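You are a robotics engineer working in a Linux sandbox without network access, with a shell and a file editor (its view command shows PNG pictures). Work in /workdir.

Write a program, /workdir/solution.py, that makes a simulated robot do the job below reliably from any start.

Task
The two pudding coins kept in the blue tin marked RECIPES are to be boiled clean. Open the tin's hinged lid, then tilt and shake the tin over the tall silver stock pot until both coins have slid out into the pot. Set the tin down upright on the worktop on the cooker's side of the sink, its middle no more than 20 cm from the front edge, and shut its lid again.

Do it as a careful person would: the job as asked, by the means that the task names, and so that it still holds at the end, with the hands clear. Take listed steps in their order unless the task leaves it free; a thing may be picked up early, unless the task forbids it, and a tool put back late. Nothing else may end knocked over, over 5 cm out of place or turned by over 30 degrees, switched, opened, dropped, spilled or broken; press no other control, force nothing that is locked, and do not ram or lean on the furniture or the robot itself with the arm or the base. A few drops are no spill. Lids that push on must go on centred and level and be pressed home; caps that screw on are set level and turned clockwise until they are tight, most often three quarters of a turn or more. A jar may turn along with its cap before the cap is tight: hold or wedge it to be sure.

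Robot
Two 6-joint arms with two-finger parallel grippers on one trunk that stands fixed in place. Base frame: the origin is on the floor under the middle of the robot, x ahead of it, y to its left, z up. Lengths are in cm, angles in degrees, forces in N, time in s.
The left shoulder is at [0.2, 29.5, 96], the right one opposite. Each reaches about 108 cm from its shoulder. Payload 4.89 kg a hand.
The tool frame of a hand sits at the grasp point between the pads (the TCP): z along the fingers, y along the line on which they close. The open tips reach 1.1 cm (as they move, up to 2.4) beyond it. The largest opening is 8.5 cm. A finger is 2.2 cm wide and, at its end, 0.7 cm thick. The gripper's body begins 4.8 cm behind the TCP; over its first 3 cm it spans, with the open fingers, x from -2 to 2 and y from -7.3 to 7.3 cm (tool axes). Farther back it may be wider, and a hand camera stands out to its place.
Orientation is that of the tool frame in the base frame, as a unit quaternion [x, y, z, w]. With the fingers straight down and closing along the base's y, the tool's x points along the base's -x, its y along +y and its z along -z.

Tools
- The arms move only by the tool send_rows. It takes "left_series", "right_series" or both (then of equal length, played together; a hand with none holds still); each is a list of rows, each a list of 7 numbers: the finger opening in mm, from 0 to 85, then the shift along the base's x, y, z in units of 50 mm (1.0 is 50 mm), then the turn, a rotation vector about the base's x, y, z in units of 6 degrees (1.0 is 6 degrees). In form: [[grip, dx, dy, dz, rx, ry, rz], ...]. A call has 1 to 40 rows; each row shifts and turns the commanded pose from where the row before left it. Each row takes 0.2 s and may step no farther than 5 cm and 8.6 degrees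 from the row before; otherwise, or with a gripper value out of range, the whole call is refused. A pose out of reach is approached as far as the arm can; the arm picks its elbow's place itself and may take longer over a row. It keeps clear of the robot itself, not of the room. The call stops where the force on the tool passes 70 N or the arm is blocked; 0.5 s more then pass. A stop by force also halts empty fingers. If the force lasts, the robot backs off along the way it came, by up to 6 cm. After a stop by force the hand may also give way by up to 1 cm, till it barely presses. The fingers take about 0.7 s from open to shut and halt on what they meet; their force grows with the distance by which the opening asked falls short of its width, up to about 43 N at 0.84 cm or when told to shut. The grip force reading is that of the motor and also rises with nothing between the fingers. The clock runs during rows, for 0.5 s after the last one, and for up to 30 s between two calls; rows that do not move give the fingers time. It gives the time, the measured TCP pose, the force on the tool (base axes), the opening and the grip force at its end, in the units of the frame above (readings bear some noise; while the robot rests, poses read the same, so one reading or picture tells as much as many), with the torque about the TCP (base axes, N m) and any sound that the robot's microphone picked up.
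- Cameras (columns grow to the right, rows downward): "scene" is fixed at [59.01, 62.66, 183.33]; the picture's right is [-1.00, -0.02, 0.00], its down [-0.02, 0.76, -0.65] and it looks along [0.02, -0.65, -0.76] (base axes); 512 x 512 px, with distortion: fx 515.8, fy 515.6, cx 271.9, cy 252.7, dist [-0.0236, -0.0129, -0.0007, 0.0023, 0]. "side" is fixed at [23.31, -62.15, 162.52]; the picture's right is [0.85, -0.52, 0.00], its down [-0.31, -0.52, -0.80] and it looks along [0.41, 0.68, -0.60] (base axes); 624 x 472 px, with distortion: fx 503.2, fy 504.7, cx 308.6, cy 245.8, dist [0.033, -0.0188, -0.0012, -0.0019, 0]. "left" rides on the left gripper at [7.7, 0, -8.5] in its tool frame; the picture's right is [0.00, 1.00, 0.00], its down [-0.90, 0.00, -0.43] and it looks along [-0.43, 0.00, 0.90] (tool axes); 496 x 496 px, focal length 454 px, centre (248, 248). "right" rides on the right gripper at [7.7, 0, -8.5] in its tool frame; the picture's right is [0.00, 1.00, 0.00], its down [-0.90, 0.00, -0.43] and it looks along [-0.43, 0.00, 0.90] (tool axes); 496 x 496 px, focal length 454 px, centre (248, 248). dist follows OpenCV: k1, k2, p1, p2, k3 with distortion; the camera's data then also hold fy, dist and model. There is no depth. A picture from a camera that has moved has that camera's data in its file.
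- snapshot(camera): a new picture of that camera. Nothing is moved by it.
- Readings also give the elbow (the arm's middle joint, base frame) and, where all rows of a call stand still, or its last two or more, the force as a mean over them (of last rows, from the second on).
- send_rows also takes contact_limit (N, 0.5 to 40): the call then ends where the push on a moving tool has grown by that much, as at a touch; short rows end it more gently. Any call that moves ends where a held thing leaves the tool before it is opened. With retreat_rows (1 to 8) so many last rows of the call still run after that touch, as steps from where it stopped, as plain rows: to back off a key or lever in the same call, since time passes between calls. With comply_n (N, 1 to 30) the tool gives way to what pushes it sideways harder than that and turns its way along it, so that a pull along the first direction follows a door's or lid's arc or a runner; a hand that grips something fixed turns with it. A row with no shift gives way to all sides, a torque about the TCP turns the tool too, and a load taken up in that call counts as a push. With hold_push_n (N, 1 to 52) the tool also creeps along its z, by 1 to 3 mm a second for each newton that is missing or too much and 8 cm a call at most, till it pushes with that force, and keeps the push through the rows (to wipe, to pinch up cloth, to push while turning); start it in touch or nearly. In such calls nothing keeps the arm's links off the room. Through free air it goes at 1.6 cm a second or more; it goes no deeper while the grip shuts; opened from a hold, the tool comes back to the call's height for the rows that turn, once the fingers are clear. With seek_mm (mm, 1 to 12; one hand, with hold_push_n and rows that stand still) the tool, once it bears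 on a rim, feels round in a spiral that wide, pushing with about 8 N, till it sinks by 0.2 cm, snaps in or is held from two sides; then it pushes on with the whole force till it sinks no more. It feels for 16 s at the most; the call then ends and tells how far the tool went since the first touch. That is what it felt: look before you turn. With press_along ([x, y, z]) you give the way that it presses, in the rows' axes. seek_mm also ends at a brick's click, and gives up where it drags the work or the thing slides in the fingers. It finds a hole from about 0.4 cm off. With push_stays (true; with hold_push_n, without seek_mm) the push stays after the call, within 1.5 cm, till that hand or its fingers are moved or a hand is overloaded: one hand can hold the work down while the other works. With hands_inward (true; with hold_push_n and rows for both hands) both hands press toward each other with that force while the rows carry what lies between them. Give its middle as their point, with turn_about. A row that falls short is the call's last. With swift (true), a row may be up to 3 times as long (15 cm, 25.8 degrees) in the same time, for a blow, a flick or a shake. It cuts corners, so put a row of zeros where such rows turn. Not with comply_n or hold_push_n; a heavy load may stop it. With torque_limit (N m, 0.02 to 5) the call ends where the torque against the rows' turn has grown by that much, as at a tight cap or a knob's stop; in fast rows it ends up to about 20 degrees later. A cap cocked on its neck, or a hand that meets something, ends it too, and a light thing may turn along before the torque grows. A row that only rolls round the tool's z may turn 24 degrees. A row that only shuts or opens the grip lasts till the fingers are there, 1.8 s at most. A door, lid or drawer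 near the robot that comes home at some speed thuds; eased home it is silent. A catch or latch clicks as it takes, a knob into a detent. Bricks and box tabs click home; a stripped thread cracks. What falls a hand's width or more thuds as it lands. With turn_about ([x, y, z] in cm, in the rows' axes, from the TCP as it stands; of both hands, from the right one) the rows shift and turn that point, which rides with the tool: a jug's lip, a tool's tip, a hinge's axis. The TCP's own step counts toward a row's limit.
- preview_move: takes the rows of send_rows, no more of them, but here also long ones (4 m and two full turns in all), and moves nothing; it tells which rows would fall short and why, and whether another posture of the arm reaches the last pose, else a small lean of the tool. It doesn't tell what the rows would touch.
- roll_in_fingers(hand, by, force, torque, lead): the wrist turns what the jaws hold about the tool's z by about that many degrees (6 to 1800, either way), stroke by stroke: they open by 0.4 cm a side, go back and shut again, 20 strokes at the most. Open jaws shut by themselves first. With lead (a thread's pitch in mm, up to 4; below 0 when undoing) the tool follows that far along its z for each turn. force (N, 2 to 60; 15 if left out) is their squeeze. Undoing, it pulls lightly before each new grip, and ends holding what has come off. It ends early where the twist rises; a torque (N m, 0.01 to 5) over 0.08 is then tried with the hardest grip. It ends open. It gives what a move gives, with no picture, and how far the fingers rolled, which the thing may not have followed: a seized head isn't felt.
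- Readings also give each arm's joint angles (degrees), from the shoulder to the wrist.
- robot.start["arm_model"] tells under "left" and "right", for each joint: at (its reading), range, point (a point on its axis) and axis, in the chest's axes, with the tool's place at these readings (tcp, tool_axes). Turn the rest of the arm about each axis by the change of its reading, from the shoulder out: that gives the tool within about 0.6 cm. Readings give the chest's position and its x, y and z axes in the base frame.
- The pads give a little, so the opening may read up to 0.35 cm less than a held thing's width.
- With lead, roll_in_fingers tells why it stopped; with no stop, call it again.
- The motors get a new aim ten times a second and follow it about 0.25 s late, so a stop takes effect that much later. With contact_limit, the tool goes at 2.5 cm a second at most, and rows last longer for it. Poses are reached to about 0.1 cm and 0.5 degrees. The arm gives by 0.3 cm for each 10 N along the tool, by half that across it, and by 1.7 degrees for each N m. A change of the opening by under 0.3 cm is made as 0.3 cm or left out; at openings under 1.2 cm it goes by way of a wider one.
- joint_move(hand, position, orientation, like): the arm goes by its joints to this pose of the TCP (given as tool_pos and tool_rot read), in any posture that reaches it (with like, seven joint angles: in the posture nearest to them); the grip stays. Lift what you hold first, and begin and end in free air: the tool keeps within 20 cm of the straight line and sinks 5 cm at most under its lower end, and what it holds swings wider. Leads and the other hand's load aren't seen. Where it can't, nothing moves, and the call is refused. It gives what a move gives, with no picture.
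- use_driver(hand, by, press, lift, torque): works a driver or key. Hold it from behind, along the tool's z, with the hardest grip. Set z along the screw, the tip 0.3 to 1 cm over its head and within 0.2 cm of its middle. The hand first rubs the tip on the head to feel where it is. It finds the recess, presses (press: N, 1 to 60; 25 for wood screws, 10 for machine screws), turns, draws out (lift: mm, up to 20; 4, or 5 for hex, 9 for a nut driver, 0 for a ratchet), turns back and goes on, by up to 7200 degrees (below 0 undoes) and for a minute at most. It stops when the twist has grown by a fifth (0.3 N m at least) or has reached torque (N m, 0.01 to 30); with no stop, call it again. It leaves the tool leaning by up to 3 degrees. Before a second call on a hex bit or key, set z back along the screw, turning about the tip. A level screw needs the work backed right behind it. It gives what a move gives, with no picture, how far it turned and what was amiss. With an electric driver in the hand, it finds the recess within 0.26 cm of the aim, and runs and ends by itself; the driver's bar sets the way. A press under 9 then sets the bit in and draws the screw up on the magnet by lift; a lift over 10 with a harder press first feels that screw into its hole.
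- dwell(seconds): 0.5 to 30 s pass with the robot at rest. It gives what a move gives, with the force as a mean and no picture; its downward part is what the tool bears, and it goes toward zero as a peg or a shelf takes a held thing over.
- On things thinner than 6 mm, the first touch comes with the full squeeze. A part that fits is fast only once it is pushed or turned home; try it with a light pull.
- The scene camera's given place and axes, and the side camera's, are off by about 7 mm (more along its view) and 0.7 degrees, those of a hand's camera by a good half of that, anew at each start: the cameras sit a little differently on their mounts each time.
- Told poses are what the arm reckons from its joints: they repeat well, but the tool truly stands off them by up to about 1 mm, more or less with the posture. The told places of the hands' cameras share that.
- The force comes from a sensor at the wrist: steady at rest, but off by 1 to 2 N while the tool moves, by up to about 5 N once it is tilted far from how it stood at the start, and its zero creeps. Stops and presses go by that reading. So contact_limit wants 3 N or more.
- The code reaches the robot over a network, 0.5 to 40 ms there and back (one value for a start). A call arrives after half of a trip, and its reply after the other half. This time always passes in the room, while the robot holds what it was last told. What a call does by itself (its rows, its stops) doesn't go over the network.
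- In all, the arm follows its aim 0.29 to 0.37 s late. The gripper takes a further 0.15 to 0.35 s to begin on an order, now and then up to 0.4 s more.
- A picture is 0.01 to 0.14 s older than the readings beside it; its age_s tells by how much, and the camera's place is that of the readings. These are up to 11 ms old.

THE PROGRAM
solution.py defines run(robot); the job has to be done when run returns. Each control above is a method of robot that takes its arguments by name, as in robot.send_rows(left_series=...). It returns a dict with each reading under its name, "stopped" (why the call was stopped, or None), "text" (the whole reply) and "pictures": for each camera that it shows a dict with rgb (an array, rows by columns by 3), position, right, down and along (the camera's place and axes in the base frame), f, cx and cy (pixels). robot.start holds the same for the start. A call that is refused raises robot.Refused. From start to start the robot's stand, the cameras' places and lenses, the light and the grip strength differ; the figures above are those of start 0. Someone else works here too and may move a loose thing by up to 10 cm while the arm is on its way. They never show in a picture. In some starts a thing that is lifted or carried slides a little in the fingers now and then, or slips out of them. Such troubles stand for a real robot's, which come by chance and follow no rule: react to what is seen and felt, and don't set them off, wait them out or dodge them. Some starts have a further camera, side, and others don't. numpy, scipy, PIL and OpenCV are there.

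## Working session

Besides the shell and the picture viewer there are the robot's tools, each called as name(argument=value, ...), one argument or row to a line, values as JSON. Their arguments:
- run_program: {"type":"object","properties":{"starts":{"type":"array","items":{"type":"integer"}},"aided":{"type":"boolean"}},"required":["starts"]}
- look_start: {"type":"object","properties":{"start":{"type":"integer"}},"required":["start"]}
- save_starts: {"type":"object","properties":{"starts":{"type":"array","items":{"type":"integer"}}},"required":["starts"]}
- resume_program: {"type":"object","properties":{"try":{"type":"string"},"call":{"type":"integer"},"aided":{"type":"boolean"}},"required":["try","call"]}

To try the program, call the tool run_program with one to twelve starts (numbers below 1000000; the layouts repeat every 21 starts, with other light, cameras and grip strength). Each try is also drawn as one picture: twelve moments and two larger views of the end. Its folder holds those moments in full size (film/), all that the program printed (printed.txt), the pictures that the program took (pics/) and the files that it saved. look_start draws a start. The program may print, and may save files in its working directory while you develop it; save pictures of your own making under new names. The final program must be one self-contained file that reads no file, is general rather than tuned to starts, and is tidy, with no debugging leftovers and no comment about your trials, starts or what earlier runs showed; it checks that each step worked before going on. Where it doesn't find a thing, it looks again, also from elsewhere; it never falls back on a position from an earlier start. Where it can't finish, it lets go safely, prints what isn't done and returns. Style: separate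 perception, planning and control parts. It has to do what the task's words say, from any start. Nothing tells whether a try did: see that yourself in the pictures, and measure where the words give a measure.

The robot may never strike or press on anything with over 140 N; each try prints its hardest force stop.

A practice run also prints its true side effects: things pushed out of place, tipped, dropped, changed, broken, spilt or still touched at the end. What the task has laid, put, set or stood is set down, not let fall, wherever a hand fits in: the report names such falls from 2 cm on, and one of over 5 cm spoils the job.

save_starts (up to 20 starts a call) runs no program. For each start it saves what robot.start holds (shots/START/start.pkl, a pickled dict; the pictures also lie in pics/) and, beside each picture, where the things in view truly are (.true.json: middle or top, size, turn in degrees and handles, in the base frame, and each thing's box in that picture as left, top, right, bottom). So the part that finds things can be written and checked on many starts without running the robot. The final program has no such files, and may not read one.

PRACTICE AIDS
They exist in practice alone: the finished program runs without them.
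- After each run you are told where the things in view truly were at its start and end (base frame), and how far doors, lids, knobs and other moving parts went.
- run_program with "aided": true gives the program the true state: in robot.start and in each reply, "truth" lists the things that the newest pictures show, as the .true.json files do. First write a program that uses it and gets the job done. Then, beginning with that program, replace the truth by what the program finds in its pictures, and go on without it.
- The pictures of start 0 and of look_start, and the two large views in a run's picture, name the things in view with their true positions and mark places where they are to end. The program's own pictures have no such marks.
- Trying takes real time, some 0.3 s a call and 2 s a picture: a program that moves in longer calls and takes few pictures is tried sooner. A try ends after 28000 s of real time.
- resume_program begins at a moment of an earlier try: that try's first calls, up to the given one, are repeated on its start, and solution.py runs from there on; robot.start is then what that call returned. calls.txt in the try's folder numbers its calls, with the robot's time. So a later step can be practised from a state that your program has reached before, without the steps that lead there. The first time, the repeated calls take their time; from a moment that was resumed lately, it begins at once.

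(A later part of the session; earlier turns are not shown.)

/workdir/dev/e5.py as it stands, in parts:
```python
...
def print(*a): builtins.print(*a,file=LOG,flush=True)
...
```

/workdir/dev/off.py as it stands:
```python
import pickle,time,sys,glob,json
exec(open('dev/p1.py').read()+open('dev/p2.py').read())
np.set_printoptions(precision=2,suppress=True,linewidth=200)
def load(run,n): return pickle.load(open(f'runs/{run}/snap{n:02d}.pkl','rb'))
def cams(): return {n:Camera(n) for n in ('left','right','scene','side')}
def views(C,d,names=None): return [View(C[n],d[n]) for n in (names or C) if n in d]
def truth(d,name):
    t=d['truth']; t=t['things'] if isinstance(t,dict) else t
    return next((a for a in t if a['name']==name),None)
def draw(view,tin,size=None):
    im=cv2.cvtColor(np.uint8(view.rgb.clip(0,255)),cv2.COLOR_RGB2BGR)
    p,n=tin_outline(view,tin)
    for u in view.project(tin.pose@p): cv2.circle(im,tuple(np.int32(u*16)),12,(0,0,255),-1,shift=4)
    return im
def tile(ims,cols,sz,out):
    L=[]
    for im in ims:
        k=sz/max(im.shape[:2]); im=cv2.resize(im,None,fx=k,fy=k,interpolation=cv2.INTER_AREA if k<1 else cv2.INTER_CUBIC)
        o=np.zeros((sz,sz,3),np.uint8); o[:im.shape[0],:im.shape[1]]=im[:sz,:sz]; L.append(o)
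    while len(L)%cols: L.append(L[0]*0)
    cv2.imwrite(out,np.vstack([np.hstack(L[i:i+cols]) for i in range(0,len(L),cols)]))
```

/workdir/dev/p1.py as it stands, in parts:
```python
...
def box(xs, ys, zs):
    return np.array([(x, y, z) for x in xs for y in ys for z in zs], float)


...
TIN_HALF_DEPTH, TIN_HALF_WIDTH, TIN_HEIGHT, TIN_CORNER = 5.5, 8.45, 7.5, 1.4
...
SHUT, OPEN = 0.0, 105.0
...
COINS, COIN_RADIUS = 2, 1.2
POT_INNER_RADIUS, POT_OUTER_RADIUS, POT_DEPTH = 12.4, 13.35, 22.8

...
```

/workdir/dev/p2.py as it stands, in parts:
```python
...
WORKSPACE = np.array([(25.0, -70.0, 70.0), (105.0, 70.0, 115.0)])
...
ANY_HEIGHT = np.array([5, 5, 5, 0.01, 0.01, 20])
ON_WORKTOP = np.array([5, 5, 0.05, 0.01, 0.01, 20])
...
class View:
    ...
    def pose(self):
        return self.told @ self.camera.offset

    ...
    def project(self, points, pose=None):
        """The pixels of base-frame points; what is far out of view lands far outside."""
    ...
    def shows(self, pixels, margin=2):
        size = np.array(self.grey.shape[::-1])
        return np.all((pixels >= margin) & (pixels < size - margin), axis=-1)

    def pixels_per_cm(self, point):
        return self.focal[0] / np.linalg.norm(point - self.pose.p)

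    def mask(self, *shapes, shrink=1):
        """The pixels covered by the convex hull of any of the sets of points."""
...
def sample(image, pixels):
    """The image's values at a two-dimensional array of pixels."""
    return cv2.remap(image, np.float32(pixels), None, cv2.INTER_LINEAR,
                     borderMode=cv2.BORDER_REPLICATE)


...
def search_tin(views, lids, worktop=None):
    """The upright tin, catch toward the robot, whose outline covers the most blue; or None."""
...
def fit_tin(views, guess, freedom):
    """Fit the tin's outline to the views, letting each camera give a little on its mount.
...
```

```bash
cd /workdir; cat > dev/p2b.py <<'E'


# ---- the pot, the coins and the worktop

def level_map(view, image, xs, ys, z):
    """The image as it lies on the level plane at height z (rows along x), and where it is in view."""
    grid = np.stack(np.meshgrid(xs, ys, [z], indexing="ij"), axis=-1)[:, :, 0]
    pixels = view.project(grid)
    return sample(image, pixels), view.shows(pixels)


def rim_scores(view, xs, ys, z):
    """For each centre, how well the view's edges follow a ring of the pot's size at height z."""
    cell = xs[1] - xs[0]
    plane, seen = level_map(view, np.log(view.grey + 20), xs, ys, z)
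    slope = (np.gradient(plane, axis=0) + 1j * np.gradient(plane, axis=1)) * seen
    direction = slope ** 2 / (np.abs(slope) ** 2 + 0.05 ** 2)
    half = int(POT_OUTER_RADIUS / cell) + 3
    steps = cell * np.arange(-half, half + 1)
    spoke = steps[:, None] + 1j * steps
    ring = sum(np.exp(-((np.abs(spoke) - radius) / (0.7 * cell)) ** 2)
               for radius in (POT_INNER_RADIUS, POT_OUTER_RADIUS))
    kernel = ring / ring.sum() * np.exp(2j * np.angle(spoke))
    return sum(cv2.filter2D(np.float32(part(direction)), -1, np.float32(part(kernel)),
                            borderType=cv2.BORDER_CONSTANT) for part in (np.real, np.imag))


def best_rim(views, low, high, cell, rise):
    """The best centre of a rim within a box, and each view's score for it."""
    margin = POT_OUTER_RADIUS + 2
    xs, ys = (np.arange(low[k] - margin, high[k] + margin, cell) for k in (0, 1))
    inside = np.outer((xs >= low[0]) & (xs <= high[0]), (ys >= low[1]) & (ys <= high[1]))
    found = []
    for z in np.arange(low[2], high[2] + rise / 2, rise):
        scores = np.array([rim_scores(view, xs, ys, z) for view in views]) * inside
        i, j = np.unravel_index(np.sqrt(scores.clip(0)).sum(axis=0).argmax(), inside.shape)
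        found.append((np.array([xs[i], ys[j], z]), scores[:, i, j]))
    return max(found, key=lambda entry: np.sqrt(entry[1].clip(0)).sum())


def find_pot(views, low, high):
    """The middle of the stock pot's rim within a box, if at least two views agree on one."""
    rough, _ = best_rim(views, low, high, cell=1.0, rise=1.5)
    spread = np.array([2.0, 2.0, min(2.0, high[2] - low[2])])
    rim, scores = best_rim(views, rough - spread, rough + spread, cell=0.4, rise=0.4)
    return rim, scores


def count_coins(view, opening, floor):
    """The coins on a level floor that show through an opening (both given as points)."""
    red, green, blue = view.rgb.transpose(2, 0, 1)
    region = view.mask(opening) & view.mask(floor)
    copper = np.log((red + 10) / (green + 10)) + 0.5 * np.log((green + 10) / (blue + 10))
    copper = (copper - max(0, np.median(copper[region > 0])) > 0.3) & (red > 1.15 * green) & (region > 0)
    copper = cv2.morphologyEx(np.uint8(copper), cv2.MORPH_CLOSE, np.ones((3, 3)))
    middle = floor.mean(axis=0)
    whole = np.pi * (COIN_RADIUS * view.pixels_per_cm(middle)) ** 2
    areas = cv2.connectedComponentsWithStats(copper)[2][1:, cv2.CC_STAT_AREA] / whole
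    return areas[areas > 0.02]


def circle(centre, radius):
    angles = np.radians(np.arange(0, 360, 10))
    return centre + radius * np.column_stack([np.cos(angles), np.sin(angles), 0 * angles])


def coins_in_tin(view, tin):
    walls = (-TIN_HALF_DEPTH, TIN_HALF_DEPTH), (-TIN_HALF_WIDTH, TIN_HALF_WIDTH)
    return count_coins(view, tin.pose @ (box(*walls, [TIN_HEIGHT]) * (0.94, 0.96, 1)),
                       tin.pose @ box(*walls, (0, 2 * COIN_RADIUS)))


def coins_in_pot(view, rim):
    floor = rim - Z * POT_DEPTH
    return count_coins(view, circle(rim, POT_INNER_RADIUS - 0.7),
                       np.vstack([circle(floor + Z * z, POT_OUTER_RADIUS) for z in (0, 2 * COIN_RADIUS)]))
E
sed -i "s#open('dev/p2.py').read())#open('dev/p2.py').read()+open('dev/p2b.py').read())#" dev/off.py
cat > dev/t8.py <<'E'
exec(open('dev/off.py').read())
lo,hi=np.r_[WORKSPACE[0,:2],90+16],np.r_[WORKSPACE[1,:2],90+40]
for s in range(40):
    st=pickle.load(open(f'shots/{s}/start.pkl','rb')); C=cams(); V=views(C,st['pictures'])
    T=[a for f in glob.glob(f'shots/{s}/**/*.true.json',recursive=True) for a in (lambda t:t['things'] if isinstance(t,dict) else t)(json.load(open(f))) if a['name']=='stock pot'][0]
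    c=np.r_[T['centre'][:2],116.3]; t0=time.time()
    r,sc=find_pot(V,lo,hi); t1=time.time()
    V3=views(C,st['pictures'],['left','right','scene']); r3,sc3=find_pot(V3,lo,hi)
    print(s,r-c,sc,'%.1f'%(t1-t0),'| no side',r3-c,sc3)
E
python dev/t8.py
```

```text
0 [ 0.9  0.7 -0.2] [ 0.17 -0.    0.39  0.44] 0.4 | no side [ -5.5 -29.3  -9.9] [0.17 0.19 0.1 ]
1 [ 0.3  0.3 -0.1] [0.37 0.01 0.42 0.46] 0.4 | no side [ 1.7 -0.3 -2. ] [0.34 0.02 0.42]
2 [ 0.1  0.9 -0.9] [0.33 0.   0.41 0.43] 0.4 | no side [ 1.3  0.1 -2.1] [0.33 0.01 0.44]
3 [-0.1  0.3 -0.9] [0.22 0.   0.48 0.34] 0.4 | no side [-17.1 -27.5 -10.3] [0.19 0.16 0.16]
4 [-0.9 -0.7  0.2] [0.35 0.   0.41 0.47] 0.4 | no side [ -5.1 -28.5  -8.4] [0.25 0.21 0.12]
5 [-0.5  0.1  0.2] [0.26 0.01 0.46 0.41] 0.4 | no side [ -5.7 -29.9 -12.3] [0.21 0.22 0.21]
6 [-0.5 -0.1  0.6] [ 0.11 -0.    0.48  0.43] 0.4 | no side [-33.7 -35.3   2.5] [0.08 0.22 0.18]
7 [-1.1 -0.7  1.7] [0.19 0.01 0.59 0.44] 0.4 | no side [ 0.1 -0.7  0.1] [0.22 0.02 0.52]
8 [-0.7 -0.7  1. ] [ 0.29 -0.    0.47  0.56] 0.4 | no side [ -3.1 -28.9 -12.3] [0.26 0.28 0.15]
9 [-0.5  0.5 -0.6] [ 0.26 -0.    0.42  0.42] 0.4 | no side [ -7.9 -28.3  -7.7] [0.15 0.23 0.08]
10 [-0.9  1.1  0.6] [0.13 0.03 0.6  0.29] 0.4 | no side [ -9.9 -28.9  -3.9] [0.22 0.18 0.08]
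11 [-0.3 -0.3 -0.2] [0.34 0.   0.47 0.4 ] 0.4 | no side [-24.9 -38.7  -2.1] [0.08 0.2  0.21]
12 [-0.1 -0.3  0.2] [ 0.23 -0.    0.43  0.58] 0.4 | no side [-12.9 -26.5  -9.9] [0.3  0.21 0.03]
13 [-0.5  0.3  0.6] [0.33 0.03 0.54 0.4 ] 0.4 | no side [-0.5  0.5  0.6] [0.34 0.03 0.53]
14 [ 0.7  0.1 -0.9] [ 0.31 -0.01  0.38  0.42] 0.4 | no side [-21.9  -9.7  -1.2] [0.09 0.12 0.21]
15 [-0.9  0.1  0.2] [ 0.25 -0.    0.47  0.48] 0.4 | no side [ -7.1 -27.7  -8.8] [0.19 0.21 0.1 ]
16 [-1.1  1.5 -0.6] [0.24 0.03 0.67 0.37] 0.4 | no side [-1.3  1.1 -0.5] [0.26 0.02 0.65]
17 [-0.1 -0.3 -0.5] [0.34 0.02 0.52 0.47] 0.4 | no side [-17.5 -27.1  -1.3] [0.16 0.22 0.16]
18 [-0.9 -1.1  1. ] [0.34 0.03 0.48 0.53] 0.4 | no side [ -5.3 -31.1 -12.3] [0.19 0.31 0.36]
19 [-0.1  0.1  0.2] [0.32 0.   0.58 0.5 ] 0.4 | no side [-10.5 -28.3  -4.3] [0.17 0.18 0.09]
20 [-0.3  1.1  0.2] [ 0.29 -0.    0.43  0.58] 0.4 | no side [ -6.7 -31.5 -11.5] [0.17 0.28 0.15]
21 [-0.1  0.7  0.2] [ 0.22 -0.    0.5   0.5 ] 0.4 | no side [ -4.9 -29.7 -10.7] [0.26 0.22 0.14]
22 [-0.9  0.5 -0.2] [0.43 0.02 0.37 0.47] 0.4 | no side [ -3.3 -30.7 -10.7] [0.22 0.34 0.29]
23 [-0.1 -0.7 -0.2] [ 0.31 -0.    0.47  0.41] 0.4 | no side [ 0.7 -0.9 -1.2] [0.29 0.   0.46]
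24 [ 0.5 -0.1 -0.5] [0.23 0.   0.43 0.45] 0.4 | no side [ -5.3 -29.9 -11.5] [0.2  0.19 0.12]
25 [-1.5 -0.7  0.6] [0.33 0.02 0.51 0.43] 0.4 | no side [ -6.1 -31.5 -12.3] [0.17 0.29 0.23]
26 [-27.9 -30.3 -11.9] [0.09 0.16 0.1  0.23] 0.4 | no side [-28.3  -6.9  -7.3] [0.24 0.04 0.2 ]
27 [-0.9  0.5 -0.2] [ 0.18 -0.    0.25  0.38] 0.4 | no side [-32.3 -31.1  -0.1] [0.06 0.19 0.15]
28 [-0.5 -0.9 -0.2] [0.31 0.   0.55 0.45] 0.4 | no side [-23.1 -38.9   0.6] [0.06 0.15 0.22]
29 [-0.5 -0.1 -0.2] [0.34 0.   0.34 0.35] 0.4 | no side [ -4.3 -30.5 -12.3] [0.21 0.19 0.34]
30 [ 1.1  1.5 -0.6] [ 0.27 -0.    0.41  0.46] 0.4 | no side [ -4.7 -29.7 -10.3] [0.21 0.21 0.14]
31 [-0.5  0.7  0.6] [0.38 0.   0.52 0.52] 0.4 | no side [ -6.3 -31.9 -12.3] [0.12 0.32 0.23]
32 [-0.5  0.5 -0.2] [0.34 0.   0.25 0.46] 0.4 | no side [-20.5  -9.1  -3.6] [0.12 0.18 0.21]
33 [-1.5  0.5  1. ] [ 0.25 -0.    0.66  0.55] 0.4 | no side [ -8.1 -28.3  -7.3] [0.18 0.18 0.16]
34 [-1.1  0.3  0.2] [0.32 0.02 0.42 0.49] 0.4 | no side [-2.1  0.5  0.6] [0.33 0.03 0.37]
35 [-0.1 -0.5  0.2] [ 0.24 -0.    0.57  0.54] 0.4 | no side [-1.1 -0.3  0.9] [ 0.27 -0.    0.61]
36 [-0.9  0.1  0.2] [ 0.2  -0.    0.59  0.45] 0.4 | no side [-18.7 -36.1  -3.8] [0.02 0.25 0.21]
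37 [-0.5 -0.7 -0.6] [0.31 0.01 0.47 0.43] 0.4 | no side [ -6.3 -31.9 -12.3] [0.18 0.3  0.33]
38 [ 0.3 -0.1 -0.9] [0.33 0.01 0.36 0.53] 0.4 | no side [ -5.3 -27.7  -8.7] [0.26 0.2  0.13]
39 [-0.7  0.7  0.6] [0.37 0.01 0.26 0.54] 0.4 | no side [ -3.1 -29.9 -12.3] [0.21 0.24 0.38]
```

```bash
cd /workdir; sed -i 's/np.sqrt(scores.clip(0)).sum(axis=0).argmax()/(scores.clip(0) ** 2).sum(axis=0).argmax()/; s/np.sqrt(entry\[1\].clip(0)).sum())/(entry[1].clip(0) ** 2).sum())/' dev/p2b.py; python dev/t8.py | awk '{print}' | cut -c1-140 | python -c "
import sys,re
for l in sys.stdin:
    a=[list(map(float,x.split())) for x in re.findall(r'\[([^\]]*)\]',l)]
    if max(map(abs,a[0]))>2 or max(map(abs,a[2]))>2: print(l,end='')
"
cat > dev/t9.py <<'E'
exec(open('dev/off.py').read())
lo,hi=np.r_[WORKSPACE[0,:2],90+16],np.r_[WORKSPACE[1,:2],90+40]
for s in range(7,15):
    run=f'009_start{s}'; C=cams()
    V=views(C,load(run,0))+views(C,load(run,1))+views(C,load(run,3),['left'])
    f,off,sup=fit_tin(V,search_tin(V[:4],(SHUT,OPEN)),ANY_HEIGHT)
    for k,o in off.items(): k.offset=o
    T=truth(load(run,2),'stock pot'); c=np.r_[T['centre'][:2],116.3]
    W=views(C,load(run,2))+views(C,load(run,0),['scene','side'])
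    r,sc=find_pot(W,lo,hi); r1,sc1=find_pot(W[:1],lo,hi); print(s,r-c,sc,'left only',r1-c,sc1)
    W=views(C,load(run,9),['right','scene','side'])
    r2,sc=find_pot(W,r-[14,14,0],r+[14,14,0]); r3,sc3=find_pot(W[:1],r-[14,14,0],r+[14,14,0]); print('    staged',r2-c,sc,'right only',r3-c,sc3)
    v=views(C,load(run,18))[0]; r4,sc4=find_pot([v],r-[14,14,0],r+[14,14,0])
    print('    end',r4-c,sc4,'pot',coins_in_pot(v,r4),'before',coins_in_pot(views(C,load(run,2))[0],r),end=' ')
    for n in (5,13):
        W=views(C,load(run,n),['left','right']); g,_,_=fit_tin(W,search_tin(W,(SHUT,OPEN),f.pose.p[2]),ON_WORKTOP)
        print('tin',n,[coins_in_tin(v,g) for v in W],end=' ')
    print()
E
python dev/t9.py
```

```text
0 [1.1 0.7 0.2] [ 0.11 -0.    0.43  0.47] 0.4 | no side [0.3 2.5 3.7] [0.   0.   0.64]
1 [ 0.5  0.5 -0.2] [0.36 0.01 0.44 0.47] 0.4 | no side [1.3 1.9 2.2] [ 0.04 -0.    0.64]
4 [-0.1 -0.3  1. ] [ 0.21 -0.    0.5   0.53] 0.4 | no side [0.3 1.3 2.2] [ 0.03 -0.    0.65]
6 [ 0.1 -0.5  1. ] [ 0.   -0.    0.59  0.43] 0.4 | no side [-2.3 -5.1  4. ] [-0.    0.    0.79]
7 [-0.5 -0.7  2.1] [0.13 0.   0.63 0.48] 0.4 | no side [-1.1 -0.3  2.2] [ 0.17 -0.    0.66]
8 [-1.5 -4.7  3.6] [ 0.07 -0.01  0.69  0.71] 0.4 | no side [-0.5 -2.9  2.5] [ 0.09 -0.    0.65]
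9 [ 0.5 -0.3  0.6] [0.01 0.   0.53 0.54] 0.4 | no side [-0.1  1.9  3.7] [-0.    0.    0.78]
10 [-0.1  1.5  1.8] [0.03 0.03 0.71 0.26] 0.4 | no side [-0.5  1.9  2.2] [0.04 0.01 0.73]
11 [ 0.1 -0.3  0.6] [ 0.21 -0.    0.52  0.45] 0.4 | no side [-1.1  1.7  2.2] [0.09 0.   0.61]
12 [-0.5 -0.7  0.2] [ 0.23 -0.    0.37  0.63] 0.4 | no side [1.3 0.7 2.2] [-0.01  0.    0.6 ]
14 [ 0.1 -0.1 -0.5] [ 0.3  -0.01  0.29  0.51] 0.4 | no side [ 2.9 -7.9  4. ] [-0.    0.    0.67]
15 [0.1 0.1 0.2] [0.14 0.   0.51 0.51] 0.4 | no side [-1.9  3.9  5.2] [-0.    0.    0.81]
16 [-2.1  1.9 -0.5] [0.12 0.03 0.8  0.33] 0.4 | no side [-2.7  2.7  0.7] [0.09 0.01 0.85]
17 [-0.1 -0.3 -0.5] [0.34 0.02 0.52 0.47] 0.4 | no side [-0.1 -2.9  1.8] [0.07 0.   0.64]
19 [-0.1  0.1  0.2] [0.32 0.   0.58 0.5 ] 0.4 | no side [-0.1  2.3  2.2] [0.06 0.   0.78]
20 [-0.3  1.1  0.2] [ 0.29 -0.    0.43  0.58] 0.4 | no side [-2.3 -5.5  4. ] [ 0.05 -0.    0.72]
21 [0.3 0.7 0.2] [ 0.16 -0.    0.53  0.51] 0.4 | no side [-1.1 -2.9  2.5] [ 0.06 -0.    0.64]
23 [ 0.5 -1.1  1.4] [ 0.07 -0.    0.5   0.5 ] 0.4 | no side [0.5 0.9 2.2] [ 0.02 -0.    0.62]
24 [ 0.5 -0.1 -0.5] [0.23 0.   0.43 0.45] 0.4 | no side [0.3 2.3 2.2] [0.   0.   0.66]
25 [-0.7 -0.7 -0.2] [0.31 0.01 0.55 0.46] 0.4 | no side [-0.7 -2.9  1.8] [0.12 0.01 0.68]
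26 [-2.1  1.9  2.9] [ 0.14 -0.    0.06  0.74] 0.4 | no side [-2.5 -3.9  1. ] [ 0.06 -0.    0.63]
27 [1.3 0.9 2.2] [ 0.   -0.    0.63  0.18] 0.4 | no side [0.9 1.9 3.7] [0.   0.   0.69]
28 [-0.1  0.1 -0.5] [ 0.26 -0.    0.5   0.51] 0.4 | no side [ 0.3 -2.9  1. ] [ 0.1  -0.    0.63]
30 [2.7 0.3 0.2] [0.01 0.   0.48 0.53] 0.4 | no side [1.5 2.9 2.2] [-0.    0.    0.65]
32 [-2.3 -4.5  2.1] [ 0.08 -0.01  0.13  0.67] 0.4 | no side [ 1.1 -5.1  3.9] [-0.    0.    0.62]
34 [-0.1  1.1  0.6] [0.11 0.02 0.39 0.6 ] 0.4 | no side [-1.5 -5.9  4. ] [ 0.04 -0.    0.69]
35 [ 0.5 -1.3  0.6] [ 0.13 -0.    0.58  0.59] 0.4 | no side [-1.3  1.3  3.7] [0.01 0.   0.8 ]
36 [-0.9  0.5  0.2] [0.2  0.   0.63 0.42] 0.4 | no side [-1.9  2.7  2.2] [0.05 0.   0.76]
37 [-0.1 -0.3  0.2] [ 0.22 -0.    0.48  0.51] 0.4 | no side [-0.5 -2.9  1.8] [0.1  0.   0.63]
39 [-0.3  1.7  1.8] [0.1  0.01 0.33 0.63] 0.4 | no side [ 0.1 -3.9  5.9] [ 0.01 -0.    0.68]
7 [-0.1  0.3  1. ] [0.66 0.58 0.41] left only [-0.1  0.1  1.4] [0.7]
    staged [0.2 0.8 1. ] [0.1  0.64 0.36] right only [-1.2 -2.6  1. ] [0.41]
    end [0.4 0.2 1. ] [0.41] pot [1.49] before [] tin 5 [array([0.83, 0.84]), array([0.82, 0.72])] tin 13 [array([], dtype=float64), array([], dtype=float64)] 
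8 [-0.1 -0.7  1. ] [0.64 0.53 0.49] left only [0.5 0.1 0.7] [0.62]
    staged [-0.2 -1.6  1. ] [0.35 0.53 0.49] right only [-1.  -2.2  1. ] [0.4]
    end [ 0.4 -0.2  1. ] [0.39] pot [0.78 0.83] before [] tin 5 [array([0.9 , 0.91]), array([0.9 , 0.76])] tin 13 [array([], dtype=float64), array([], dtype=float64)] 
9 [ 0.5 -0.1  1. ] [0.69 0.43 0.47] left only [-0.3 -0.3  1.8] [0.73]
    staged [0.8 0.4 1. ] [0.11 0.52 0.43] right only [-1.2 -2.8  1. ] [0.41]
    end [0.4 0.2 1. ] [0.38] pot [0.8  0.77] before [] tin 5 [array([1.06, 1.06]), array([0.92, 0.81])] tin 13 [array([], dtype=float64), array([], dtype=float64)] 
10 [ 0.3 -0.1  0.6] [0.63 0.49 0.42] left only [-0.9 -0.1  2.2] [0.76]
    staged [ 0.6 -0.   0.6] [0.27 0.51 0.43] right only [-0.2 -1.   0.6] [0.38]
    end [ 0.6 -0.   0.6] [0.37] pot [0.82 0.8 ] before [] tin 5 [array([0.61, 0.9 ]), array([0.83, 0.72])] tin 13 [array([], dtype=float64), array([], dtype=float64)] 
11 [0.5 0.1 1. ] [0.68 0.54 0.41] left only [-0.5 -0.3  2.2] [0.77]
    staged [0.4 0.  1. ] [0.18 0.53 0.42] right only [-0.6 -2.2  1. ] [0.4]
    end [0.6 0.  1. ] [0.37] pot [0.71 0.7 ] before [] tin 5 [array([0.92, 0.89]), array([0.91, 0.76])] tin 13 [array([], dtype=float64), array([], dtype=float64)] 
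12 [ 0.3 -0.1  1. ] [0.66 0.44 0.57] left only [0.5 0.1 0.7] [0.63]
    staged [ 0.6 -0.   1. ] [0.23 0.45 0.56] right only [-0.2 -1.6  1. ] [0.4]
    end [ 0.4 -0.   1. ] [0.38] pot [0.87 0.9 ] before [] tin 5 [array([], dtype=float64), array([], dtype=float64)] tin 13 [array([], dtype=float64), array([], dtype=float64)] 
13 [-0.1  0.3  1.4] [0.71 0.47 0.36] left only [-0.9 -0.1  2.2] [0.74]
    staged [-0.   0.2  1.4] [0.11 0.47 0.39] right only [-1.6 -2.8  1.4] [0.4]
    end [-0.2  0.2  1.4] [0.36] pot [0.77 0.77] before [] tin 5 [array([0.95, 0.95]), array([0.92, 0.78])] tin 13 [array([], dtype=float64), array([], dtype=float64)] 
14 [-0.1  0.3  1. ] [0.65 0.41 0.55] left only [-0.7 -0.3  2.2] [0.77]
    staged [-0.2  0.4  1. ] [0.15 0.41 0.57] right only [-0.6 -2.2  1. ] [0.38]
    end [0.4 0.2 1. ] [0.33] pot [0.78 0.75] before [] tin 5 [array([1.04, 1.04]), array([0.94, 0.79])] tin 13 [array([], dtype=float64), array([], dtype=float64)] 
```

```bash
cd /workdir; cat > dev/t10.py <<'E'
exec(open('dev/off.py').read())
ims=[]
for s in (7,8,10,12):
    run=f'009_start{s}'; C=cams()
    V=views(C,load(run,0))+views(C,load(run,1))+views(C,load(run,3),['left'])
    f,off,sup=fit_tin(V,search_tin(V[:4],(SHUT,OPEN)),ANY_HEIGHT)
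    for k,o in off.items(): k.offset=o
    T=truth(load(run,2),'stock pot'); c=np.r_[T['centre'][:2],116.3]
    for n,cam in((2,'left'),(9,'right'),(0,'scene'),(0,'side')):
        v=views(C,load(run,n),[cam])[0]; g=np.arange(-16,16,0.08)
        m,_=level_map(v,v.rgb,c[0]+g,c[1]+g,116.3); im=cv2.cvtColor(np.uint8(m),cv2.COLOR_RGB2BGR)
        for r in (12.4,13.35):
            for a in np.radians(np.arange(0,360,10)): cv2.circle(im,(int(200+r/.08*np.cos(a)),int(200+r/.08*np.sin(a))),1,(0,0,255),-1)
        ims.append(im)
        if cam=='left':
            rs=np.arange(11,14.6,0.1); a=np.radians(np.arange(0,360,2)); P=c+np.stack([np.outer(rs,np.cos(a)),np.outer(rs,np.sin(a)),np.zeros((len(rs),len(a)))],-1)
            print(np.int32(np.median(sample(v.grey,v.project(P)),1)))
    for n,cam in((5,'left'),(5,'right'),(18,'left')):
        d=load(run,n); v=views(C,d,[cam])[0]
        cs=[a['centre'] for a in (load(run,18)['truth'] if n==18 else [dict(name='coin',centre=np.r_[T['centre'][0]-25,y,90.5]) for y in(-17,-13)]) if a['name']=='coin']
        for p in cs[:1]:
            print('   ',s,n,cam,np.median(sample(v.rgb,v.project(circle(np.array(p),0.7)[None]))[0],0),np.median(sample(v.rgb,v.project(circle(np.array(p),2.0)[None]))[0],0))
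tile(ims,4,400,'v/a.png')
E
python dev/t10.py
```

```text
[ 65  65  65  65  65  66  66  66  66  67  67  67  67  68  68  68  69  69  70  71  72  74  81  98 135 160 157 157 155 154 155 154 155 153 113  83]
    7 5 left [148.45  95.52  63.16] [37.05 48.33 76.92]
    7 5 right [123.69  80.14  54.31] [36.81 48.56 79.1 ]
    7 18 left [87.46 56.7  39.86] [143.08 145.58 156.09]
[ 60  60  60  61  61  61  61  61  62  62  63  64  65  65  66  67  68  69  69  70  72  73  78  90 118 150 155 154 152 151 151 150 146 138 116  93]
    8 5 left [163.98 101.81  64.66] [38.47 46.91 71.43]
    8 5 right [106.55  68.75  46.69] [28.51 38.1  61.28]
    8 18 left [98.   57.67 36.02] [164.7  164.25 171.26]
[ 69  69  69  69  69  69  69  70  70  70  70  71  70  71  71  72  72  72  73  74  78  87  97 111 121 134 144 152 152 150 150 147 143 131 120  97]
    10 5 left [152.22  95.42  60.72] [36.32 47.95 74.37]
    10 5 right [118.8   74.67  51.12] [37.41 48.37 76.08]
    10 18 left [107.    71.11  49.93] [237.64 246.7  254.2 ]
[ 58  58  58  59  59  59  59  59  59  60  61  61  61  62  62  63  63  64  65  66  67  70  77  89 105 131 149 159 170 170 169 167 164 160 138 122]
    12 5 left [90.7  54.79 32.11] [33.46 37.04 46.01]
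    12 5 right [161.52 103.21  68.12] [45.68 42.66 47.67]
    12 18 left [103.88  64.29  39.31] [103.35 102.74  97.53]
```

View /workdir/v/a.png

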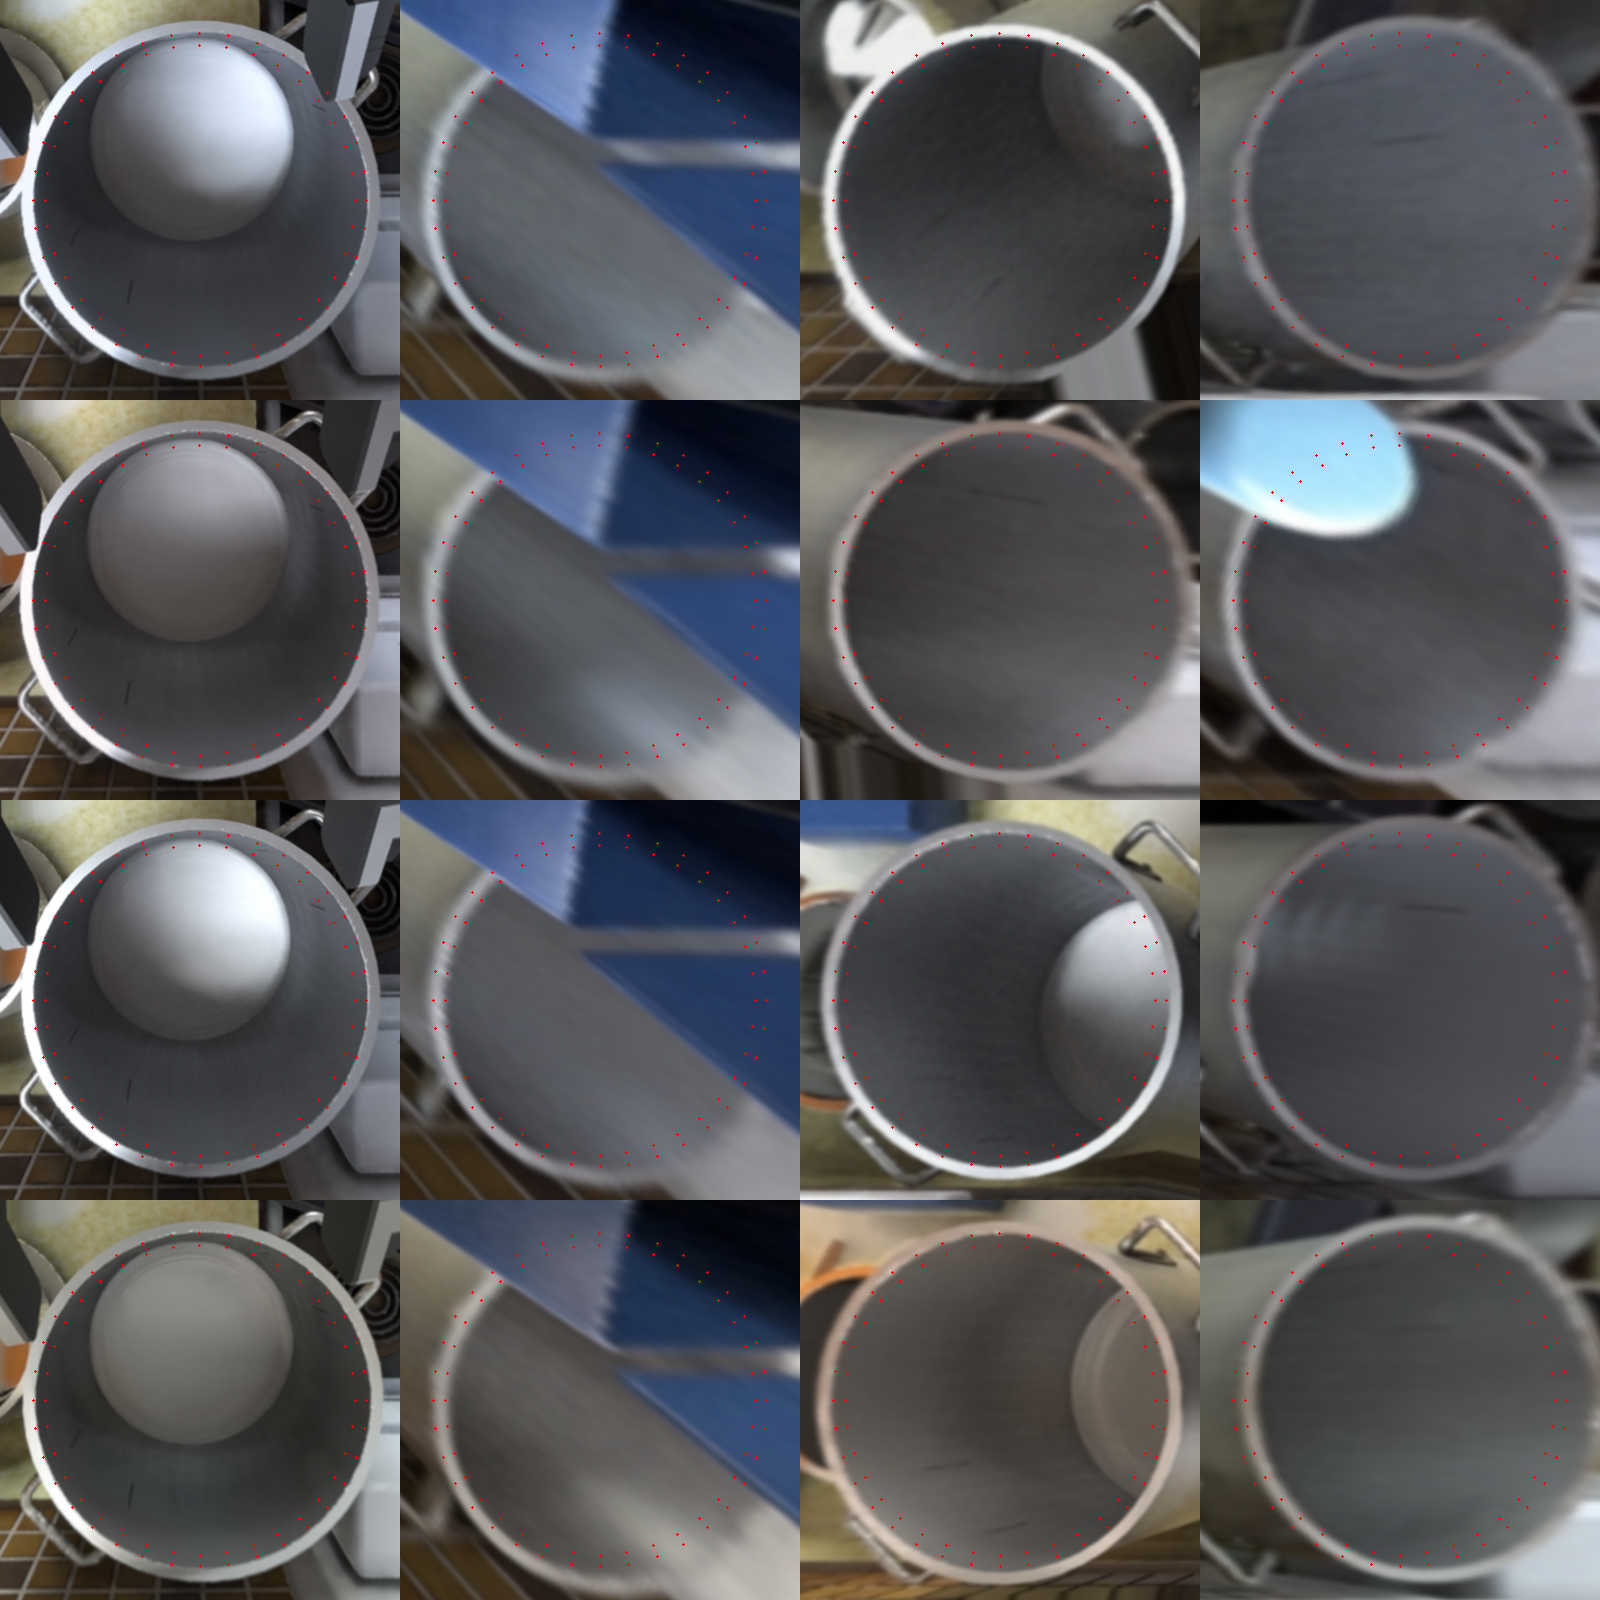

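```bash
cd /workdir; sed -i 's/= 12.4, 13.35, 22.8/= 13.35, 14.4, 22.8/' dev/p1.py; python - <<'E'
s=open('dev/p2b.py').read()
a=s.index("def rim_scores"); b=s.index("def best_rim")
s=s[:a]+'''def rim_scores(view, xs, ys, z):
    """For each centre, how well the view shows a bright ring of the rim's size at height z."""
    cell = xs[1] - xs[0]
    plane, seen = level_map(view, np.log(view.grey + 20), xs, ys, z)
    slope = np.array(np.gradient(plane)) * seen
    slope /= np.hypot(np.linalg.norm(slope, axis=0), 0.05)
    half = int(POT_OUTER_RADIUS / cell) + 3
    spoke = cell * np.mgrid[-half:half + 1, -half:half + 1]
    radius = np.linalg.norm(spoke, axis=0) + 1e-6
    inner, outer = (np.exp(-((radius - edge) / (0.7 * cell)) ** 2)
                    for edge in (POT_INNER_RADIUS - cell / 3, POT_OUTER_RADIUS + cell / 3))
    kernel = spoke / radius * (0.65 * inner / inner.sum() - 0.35 * outer / outer.sum())
    return sum(cv2.filter2D(np.float32(along), -1, np.float32(weights), borderType=cv2.BORDER_CONSTANT)
               for along, weights in zip(slope, kernel))


'''+s[b:]
s=s.replace("(scores.clip(0) ** 2).sum(axis=0).argmax()","scores.sum(axis=0).argmax()").replace("(entry[1].clip(0) ** 2).sum())","entry[1].sum())")
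s=s.replace("cell=1.0, rise=1.5","cell=0.7, rise=1.0")
open('dev/p2b.py','w').write(s)
s=open('dev/t9.py').read()
s=s.replace("load(run,9)","load(run,10)").replace("print('tin',n,","print('tin',n,g.pose.p,g.lid,")
open('dev/t9.py','w').write(s)
E
python dev/t8.py | python -c "
import sys,re
for i,l in enumerate(sys.stdin):
    a=[list(map(float,x.split())) for x in re.findall(r'\[([^\]]*)\]',l)]
    if i<4 or max(map(abs,a[0]))>2 or max(map(abs,a[2]))>2: print(l,end='')
"; python dev/t9.py
```

```text
0 [2.3 0.2 0.7] [-0.05  0.    0.81  0.03] 1.1 | no side [2.  0.6 1.3] [-0.02  0.    0.83]
1 [0.8 0.1 0.1] [ 0.42 -0.01  0.47  0.71] 1.1 | no side [ 1.2 -0.2  0.1] [ 0.29 -0.01  0.7 ]
2 [ 0.4  0.1 -0.3] [ 0.37 -0.    0.81  0.55] 1.1 | no side [ 0.4  0.1 -0.3] [ 0.37 -0.    0.81]
3 [ 0.3  0.8 -0.3] [ 0.19 -0.    0.63  0.03] 1.1 | no side [-0.1  0.8  0.1] [ 0.19 -0.    0.66]
14 [ 2.5  0.8 -1.3] [0.29 0.   0.71 0.01] 1.1 | no side [ 2.5  0.8 -1.3] [0.29 0.   0.71]
16 [ 0.2  0.6 -0.1] [ 0.3  -0.02  0.02  0.71] 1.1 | no side [-0.5 -0.6 -3.3] [0.04 0.03 0.91]
25 [-0.5 -0.6  0.3] [ 0.23 -0.01  0.19  0.71] 1.1 | no side [-1.9  1.8 -2.5] [ 0.04 -0.    0.77]
26 [0.8 0.1 0.3] [ 0.26 -0.    0.03  0.83] 1.1 | no side [-1.4  2.5 -1.9] [ 0.08 -0.    0.66]
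28 [ 0.1  2.1 -1.9] [-0.01 -0.    0.68  0.61] 1.1 | no side [ 0.5  0.4 -0.9] [ 0.33 -0.    0.71]
39 [0.5 0.1 0.1] [0.42 0.02 0.01 0.77] 1.1 | no side [1.2 0.4 2.1] [-0.01 -0.    0.79]
7 [-0.2  0.5  0.3] [0.52 0.85 0.72] left only [-0.2  0.1  0.1] [0.77]
    staged [-0.1  0.2  0.3] [0.49 0.21 0.51] right only [-0.5 -0.5  0.3] [0.67]
    end [-0.1 -0.1  0.3] [0.56] pot [1.54] before [] tin 5 [ 50.92 -14.87  90.08] 105.0 [array([0.83, 0.84]), array([0.82, 0.72])] tin 13 [51.   -9.85 90.08] 105.0 [array([], dtype=float64), array([], dtype=float64)] 
8 [-0.3 -0.2  0.7] [0.68 0.78 0.61] left only [ 0.1  0.1 -0.3] [0.78]
    staged [-0.6 -0.5  0.7] [0.48 0.55 0.53] right only [-1.3 -0.8  0.7] [0.6]
    end [-0.2 -0.2  0.7] [0.41] pot [0.79 0.85] before [] tin 5 [ 55.94 -15.02  90.22] 105.0 [array([0.9 , 0.91]), array([0.9 , 0.76])] tin 13 [ 56.13 -10.04  90.22] 105.0 [array([], dtype=float64), array([], dtype=float64)] 
9 [0.3 0.5 0.3] [0.41 0.8  0.76] left only [ 0.3  0.1 -0.3] [0.81]
    staged [0.4 0.6 0.3] [0.02 0.43 0.58] right only [-0.3 -0.5  0.3] [0.62]
    end [ 0.  -0.2  0.3] [0.46] pot [0.83 0.8 ] before [] tin 5 [ 61.13 -14.89  89.92] 105.0 [array([1.06, 1.06]), array([0.92, 0.81])] tin 13 [ 61.14 -10.05  89.92] 105.0 [array([], dtype=float64), array([], dtype=float64)] 
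10 [-0.2  0.5  0.3] [0.49 0.72 0.7 ] left only [-0.2  0.1 -0.3] [0.84]
    staged [-0.1  0.6  0.3] [0.61 0.26 0.56] right only [-0.5  0.2  0.3] [0.66]
    end [-0.1 -0.2  0.3] [0.46] pot [0.82 0.81] before [] tin 5 [ 54.05 -18.23  90.14] 105.0 [array([0.61, 0.9 ]), array([0.83, 0.72])] tin 13 [51.42 -9.98 90.15] 105.0 [array([], dtype=float64), array([], dtype=float64)] 
11 [0.1 0.1 0.3] [0.78 0.74 0.74] left only [-0.  -0.3  0.1] [0.84]
    staged [0.2 0.1 0.3] [0.65 0.2  0.59] right only [0.2 0.2 0.3] [0.65]
    end [ 0.2 -0.2  0.3] [0.5] pot [0.73 0.72] before [] tin 5 [ 56.06 -14.91  90.18] 105.0 [array([0.92, 0.89]), array([0.91, 0.76])] tin 13 [ 56.09 -10.01  90.19] 105.0 [array([], dtype=float64), array([], dtype=float64)] 
12 [0.  0.4 0.7] [0.64 0.81 0.76] left only [-0.1  0.1  0.1] [0.85]
    staged [-0.3  0.5  0.7] [0.46 0.42 0.53] right only [-0.7 -0.3  0.7] [0.63]
    end [-0.3  0.1  0.7] [0.42] pot [0.89 0.91] before [] tin 5 [ 70.38 -10.59  90.29] 105.0 [array([], dtype=float64), array([], dtype=float64)] tin 13 [60.96 -9.88 90.29] 105.0 [array([], dtype=float64), array([], dtype=float64)] 
13 [-0.2  0.1  0.7] [0.6  0.71 0.57] left only [-0.2  0.1  0.1] [0.8]
    staged [-0.1  0.2  0.7] [0.19 0.21 0.54] right only [-0.8 -0.5  0.7] [0.65]
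    end [-0.5 -0.2  0.7] [0.33] pot [0.79 0.79] before [] tin 5 [ 51.09 -14.89  90.08] 105.0 [array([0.95, 0.95]), array([0.92, 0.78])] tin 13 [51.04 -9.96 90.08] 105.0 [array([], dtype=float64), array([], dtype=float64)] 
14 [-0.3  0.5  0.3] [0.43 0.64 0.76] left only [ 0.1  0.1 -0.3] [0.83]
    staged [-0.3  0.5  0.3] [0.5  0.51 0.13] right only [0.1 0.2 0.3] [0.62]
    end [-0.2 -0.2  0.3] [0.46] pot [0.81 0.77] before [] tin 5 [ 55.94 -14.92  90.14] 105.0 [array([1.04, 1.04]), array([0.94, 0.79])] tin 13 [56.21 -9.94 90.14] 105.0 [array([], dtype=float64), array([], dtype=float64)] 
```

```bash
cd /workdir; grep -rh -i "in reach\|fall short" runs/00[3-7]*/printed.txt | cut -c1-400 | head -8; python - <<'E'
import pickle
d=pickle.load(open('/workdir/runs/009_start10/snap11.pkl','rb'))
for k,v in d['last'].items():
    if k not in('truth',): print(k,':',str(v)[:700])
E
```

```text
left hand would fall short: row 23, 24, 25 (row 23: joint 6 at its end (1 is at the shoulder); short by 0.1 cm and 6.0 degrees; another posture of the arm reaches the last pose)
every row is in reach
stopped : None
text : clock: 70.7
left_tool_pos: [70.1, 17.22, 142.74]
left_tool_rot: [0.516, 0.144, 0.641, 0.549]
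left_wrist_force: [-0.7, 3.4, -2.0]
left_mean force: [-0.64, 3.31, -1.99]
left_moment: [0.16, 0.09, -0.36]
left_opening: 0.32
left_grasp_force: 28.6
left_joint angles: [2.7, 17.1, 0.0, 92.4, 226.5, 70.0, -113.9]
left_elbow: [18.49, 40.68, 136.59]
right_tool_pos: [37.73, -34.99, 142.22]
right_tool_rot: [-0.463, 0.802, 0.19, 0.325]
right_wrist_force: [-0.1, 0.0, -1.0]
right_mean force: [-0.22, 0.08, -0.82]
right_moment: [0.1, -0.09, -0.01]
right_opening: 8.51
right_grasp_force: 0.1
right_joint angles: [-51.2, -22.9, 0.0, 67.8, 25.2, 49.5, -118.6]
right_elbow: [-3.8, -28.71, 135.2]
left joints allow a t
clock : 70.7
left_tool_pos : [70.1, 17.22, 142.74]
left_tool_rot : [0.516, 0.144, 0.641, 0.549]
left_wrist_force : [-0.7, 3.4, -2.0]
left_mean force : [-0.64, 3.31, -1.99]
left_moment : [0.16, 0.09, -0.36]
left_opening : 0.32
left_grasp_force : 28.6
left_joint angles : [2.7, 17.1, 0.0, 92.4, 226.5, 70.0, -113.9]
left_elbow : [18.49, 40.68, 136.59]
right_tool_pos : [37.73, -34.99, 142.22]
right_tool_rot : [-0.463, 0.802, 0.19, 0.325]
right_wrist_force : [-0.1, 0.0, -1.0]
right_mean force : [-0.22, 0.08, -0.82]
right_moment : [0.1, -0.09, -0.01]
right_opening : 8.51
right_grasp_force : 0.1
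right_joint angles : [-51.2, -22.9, 0.0, 67.8, 25.2, 49.5, -118.6]
right_elbow : [-3.8, -28.71, 135.2]
left joints allow a turn about the tool's z of : [60.0, -290.0]
chest position : [0.01, -0.01, 95.98]
chest axes : [[1.0, 0.0, -0.0001], [0.0, 1.0, 0.0], [0.0001, 0.0, 1.0]]
```

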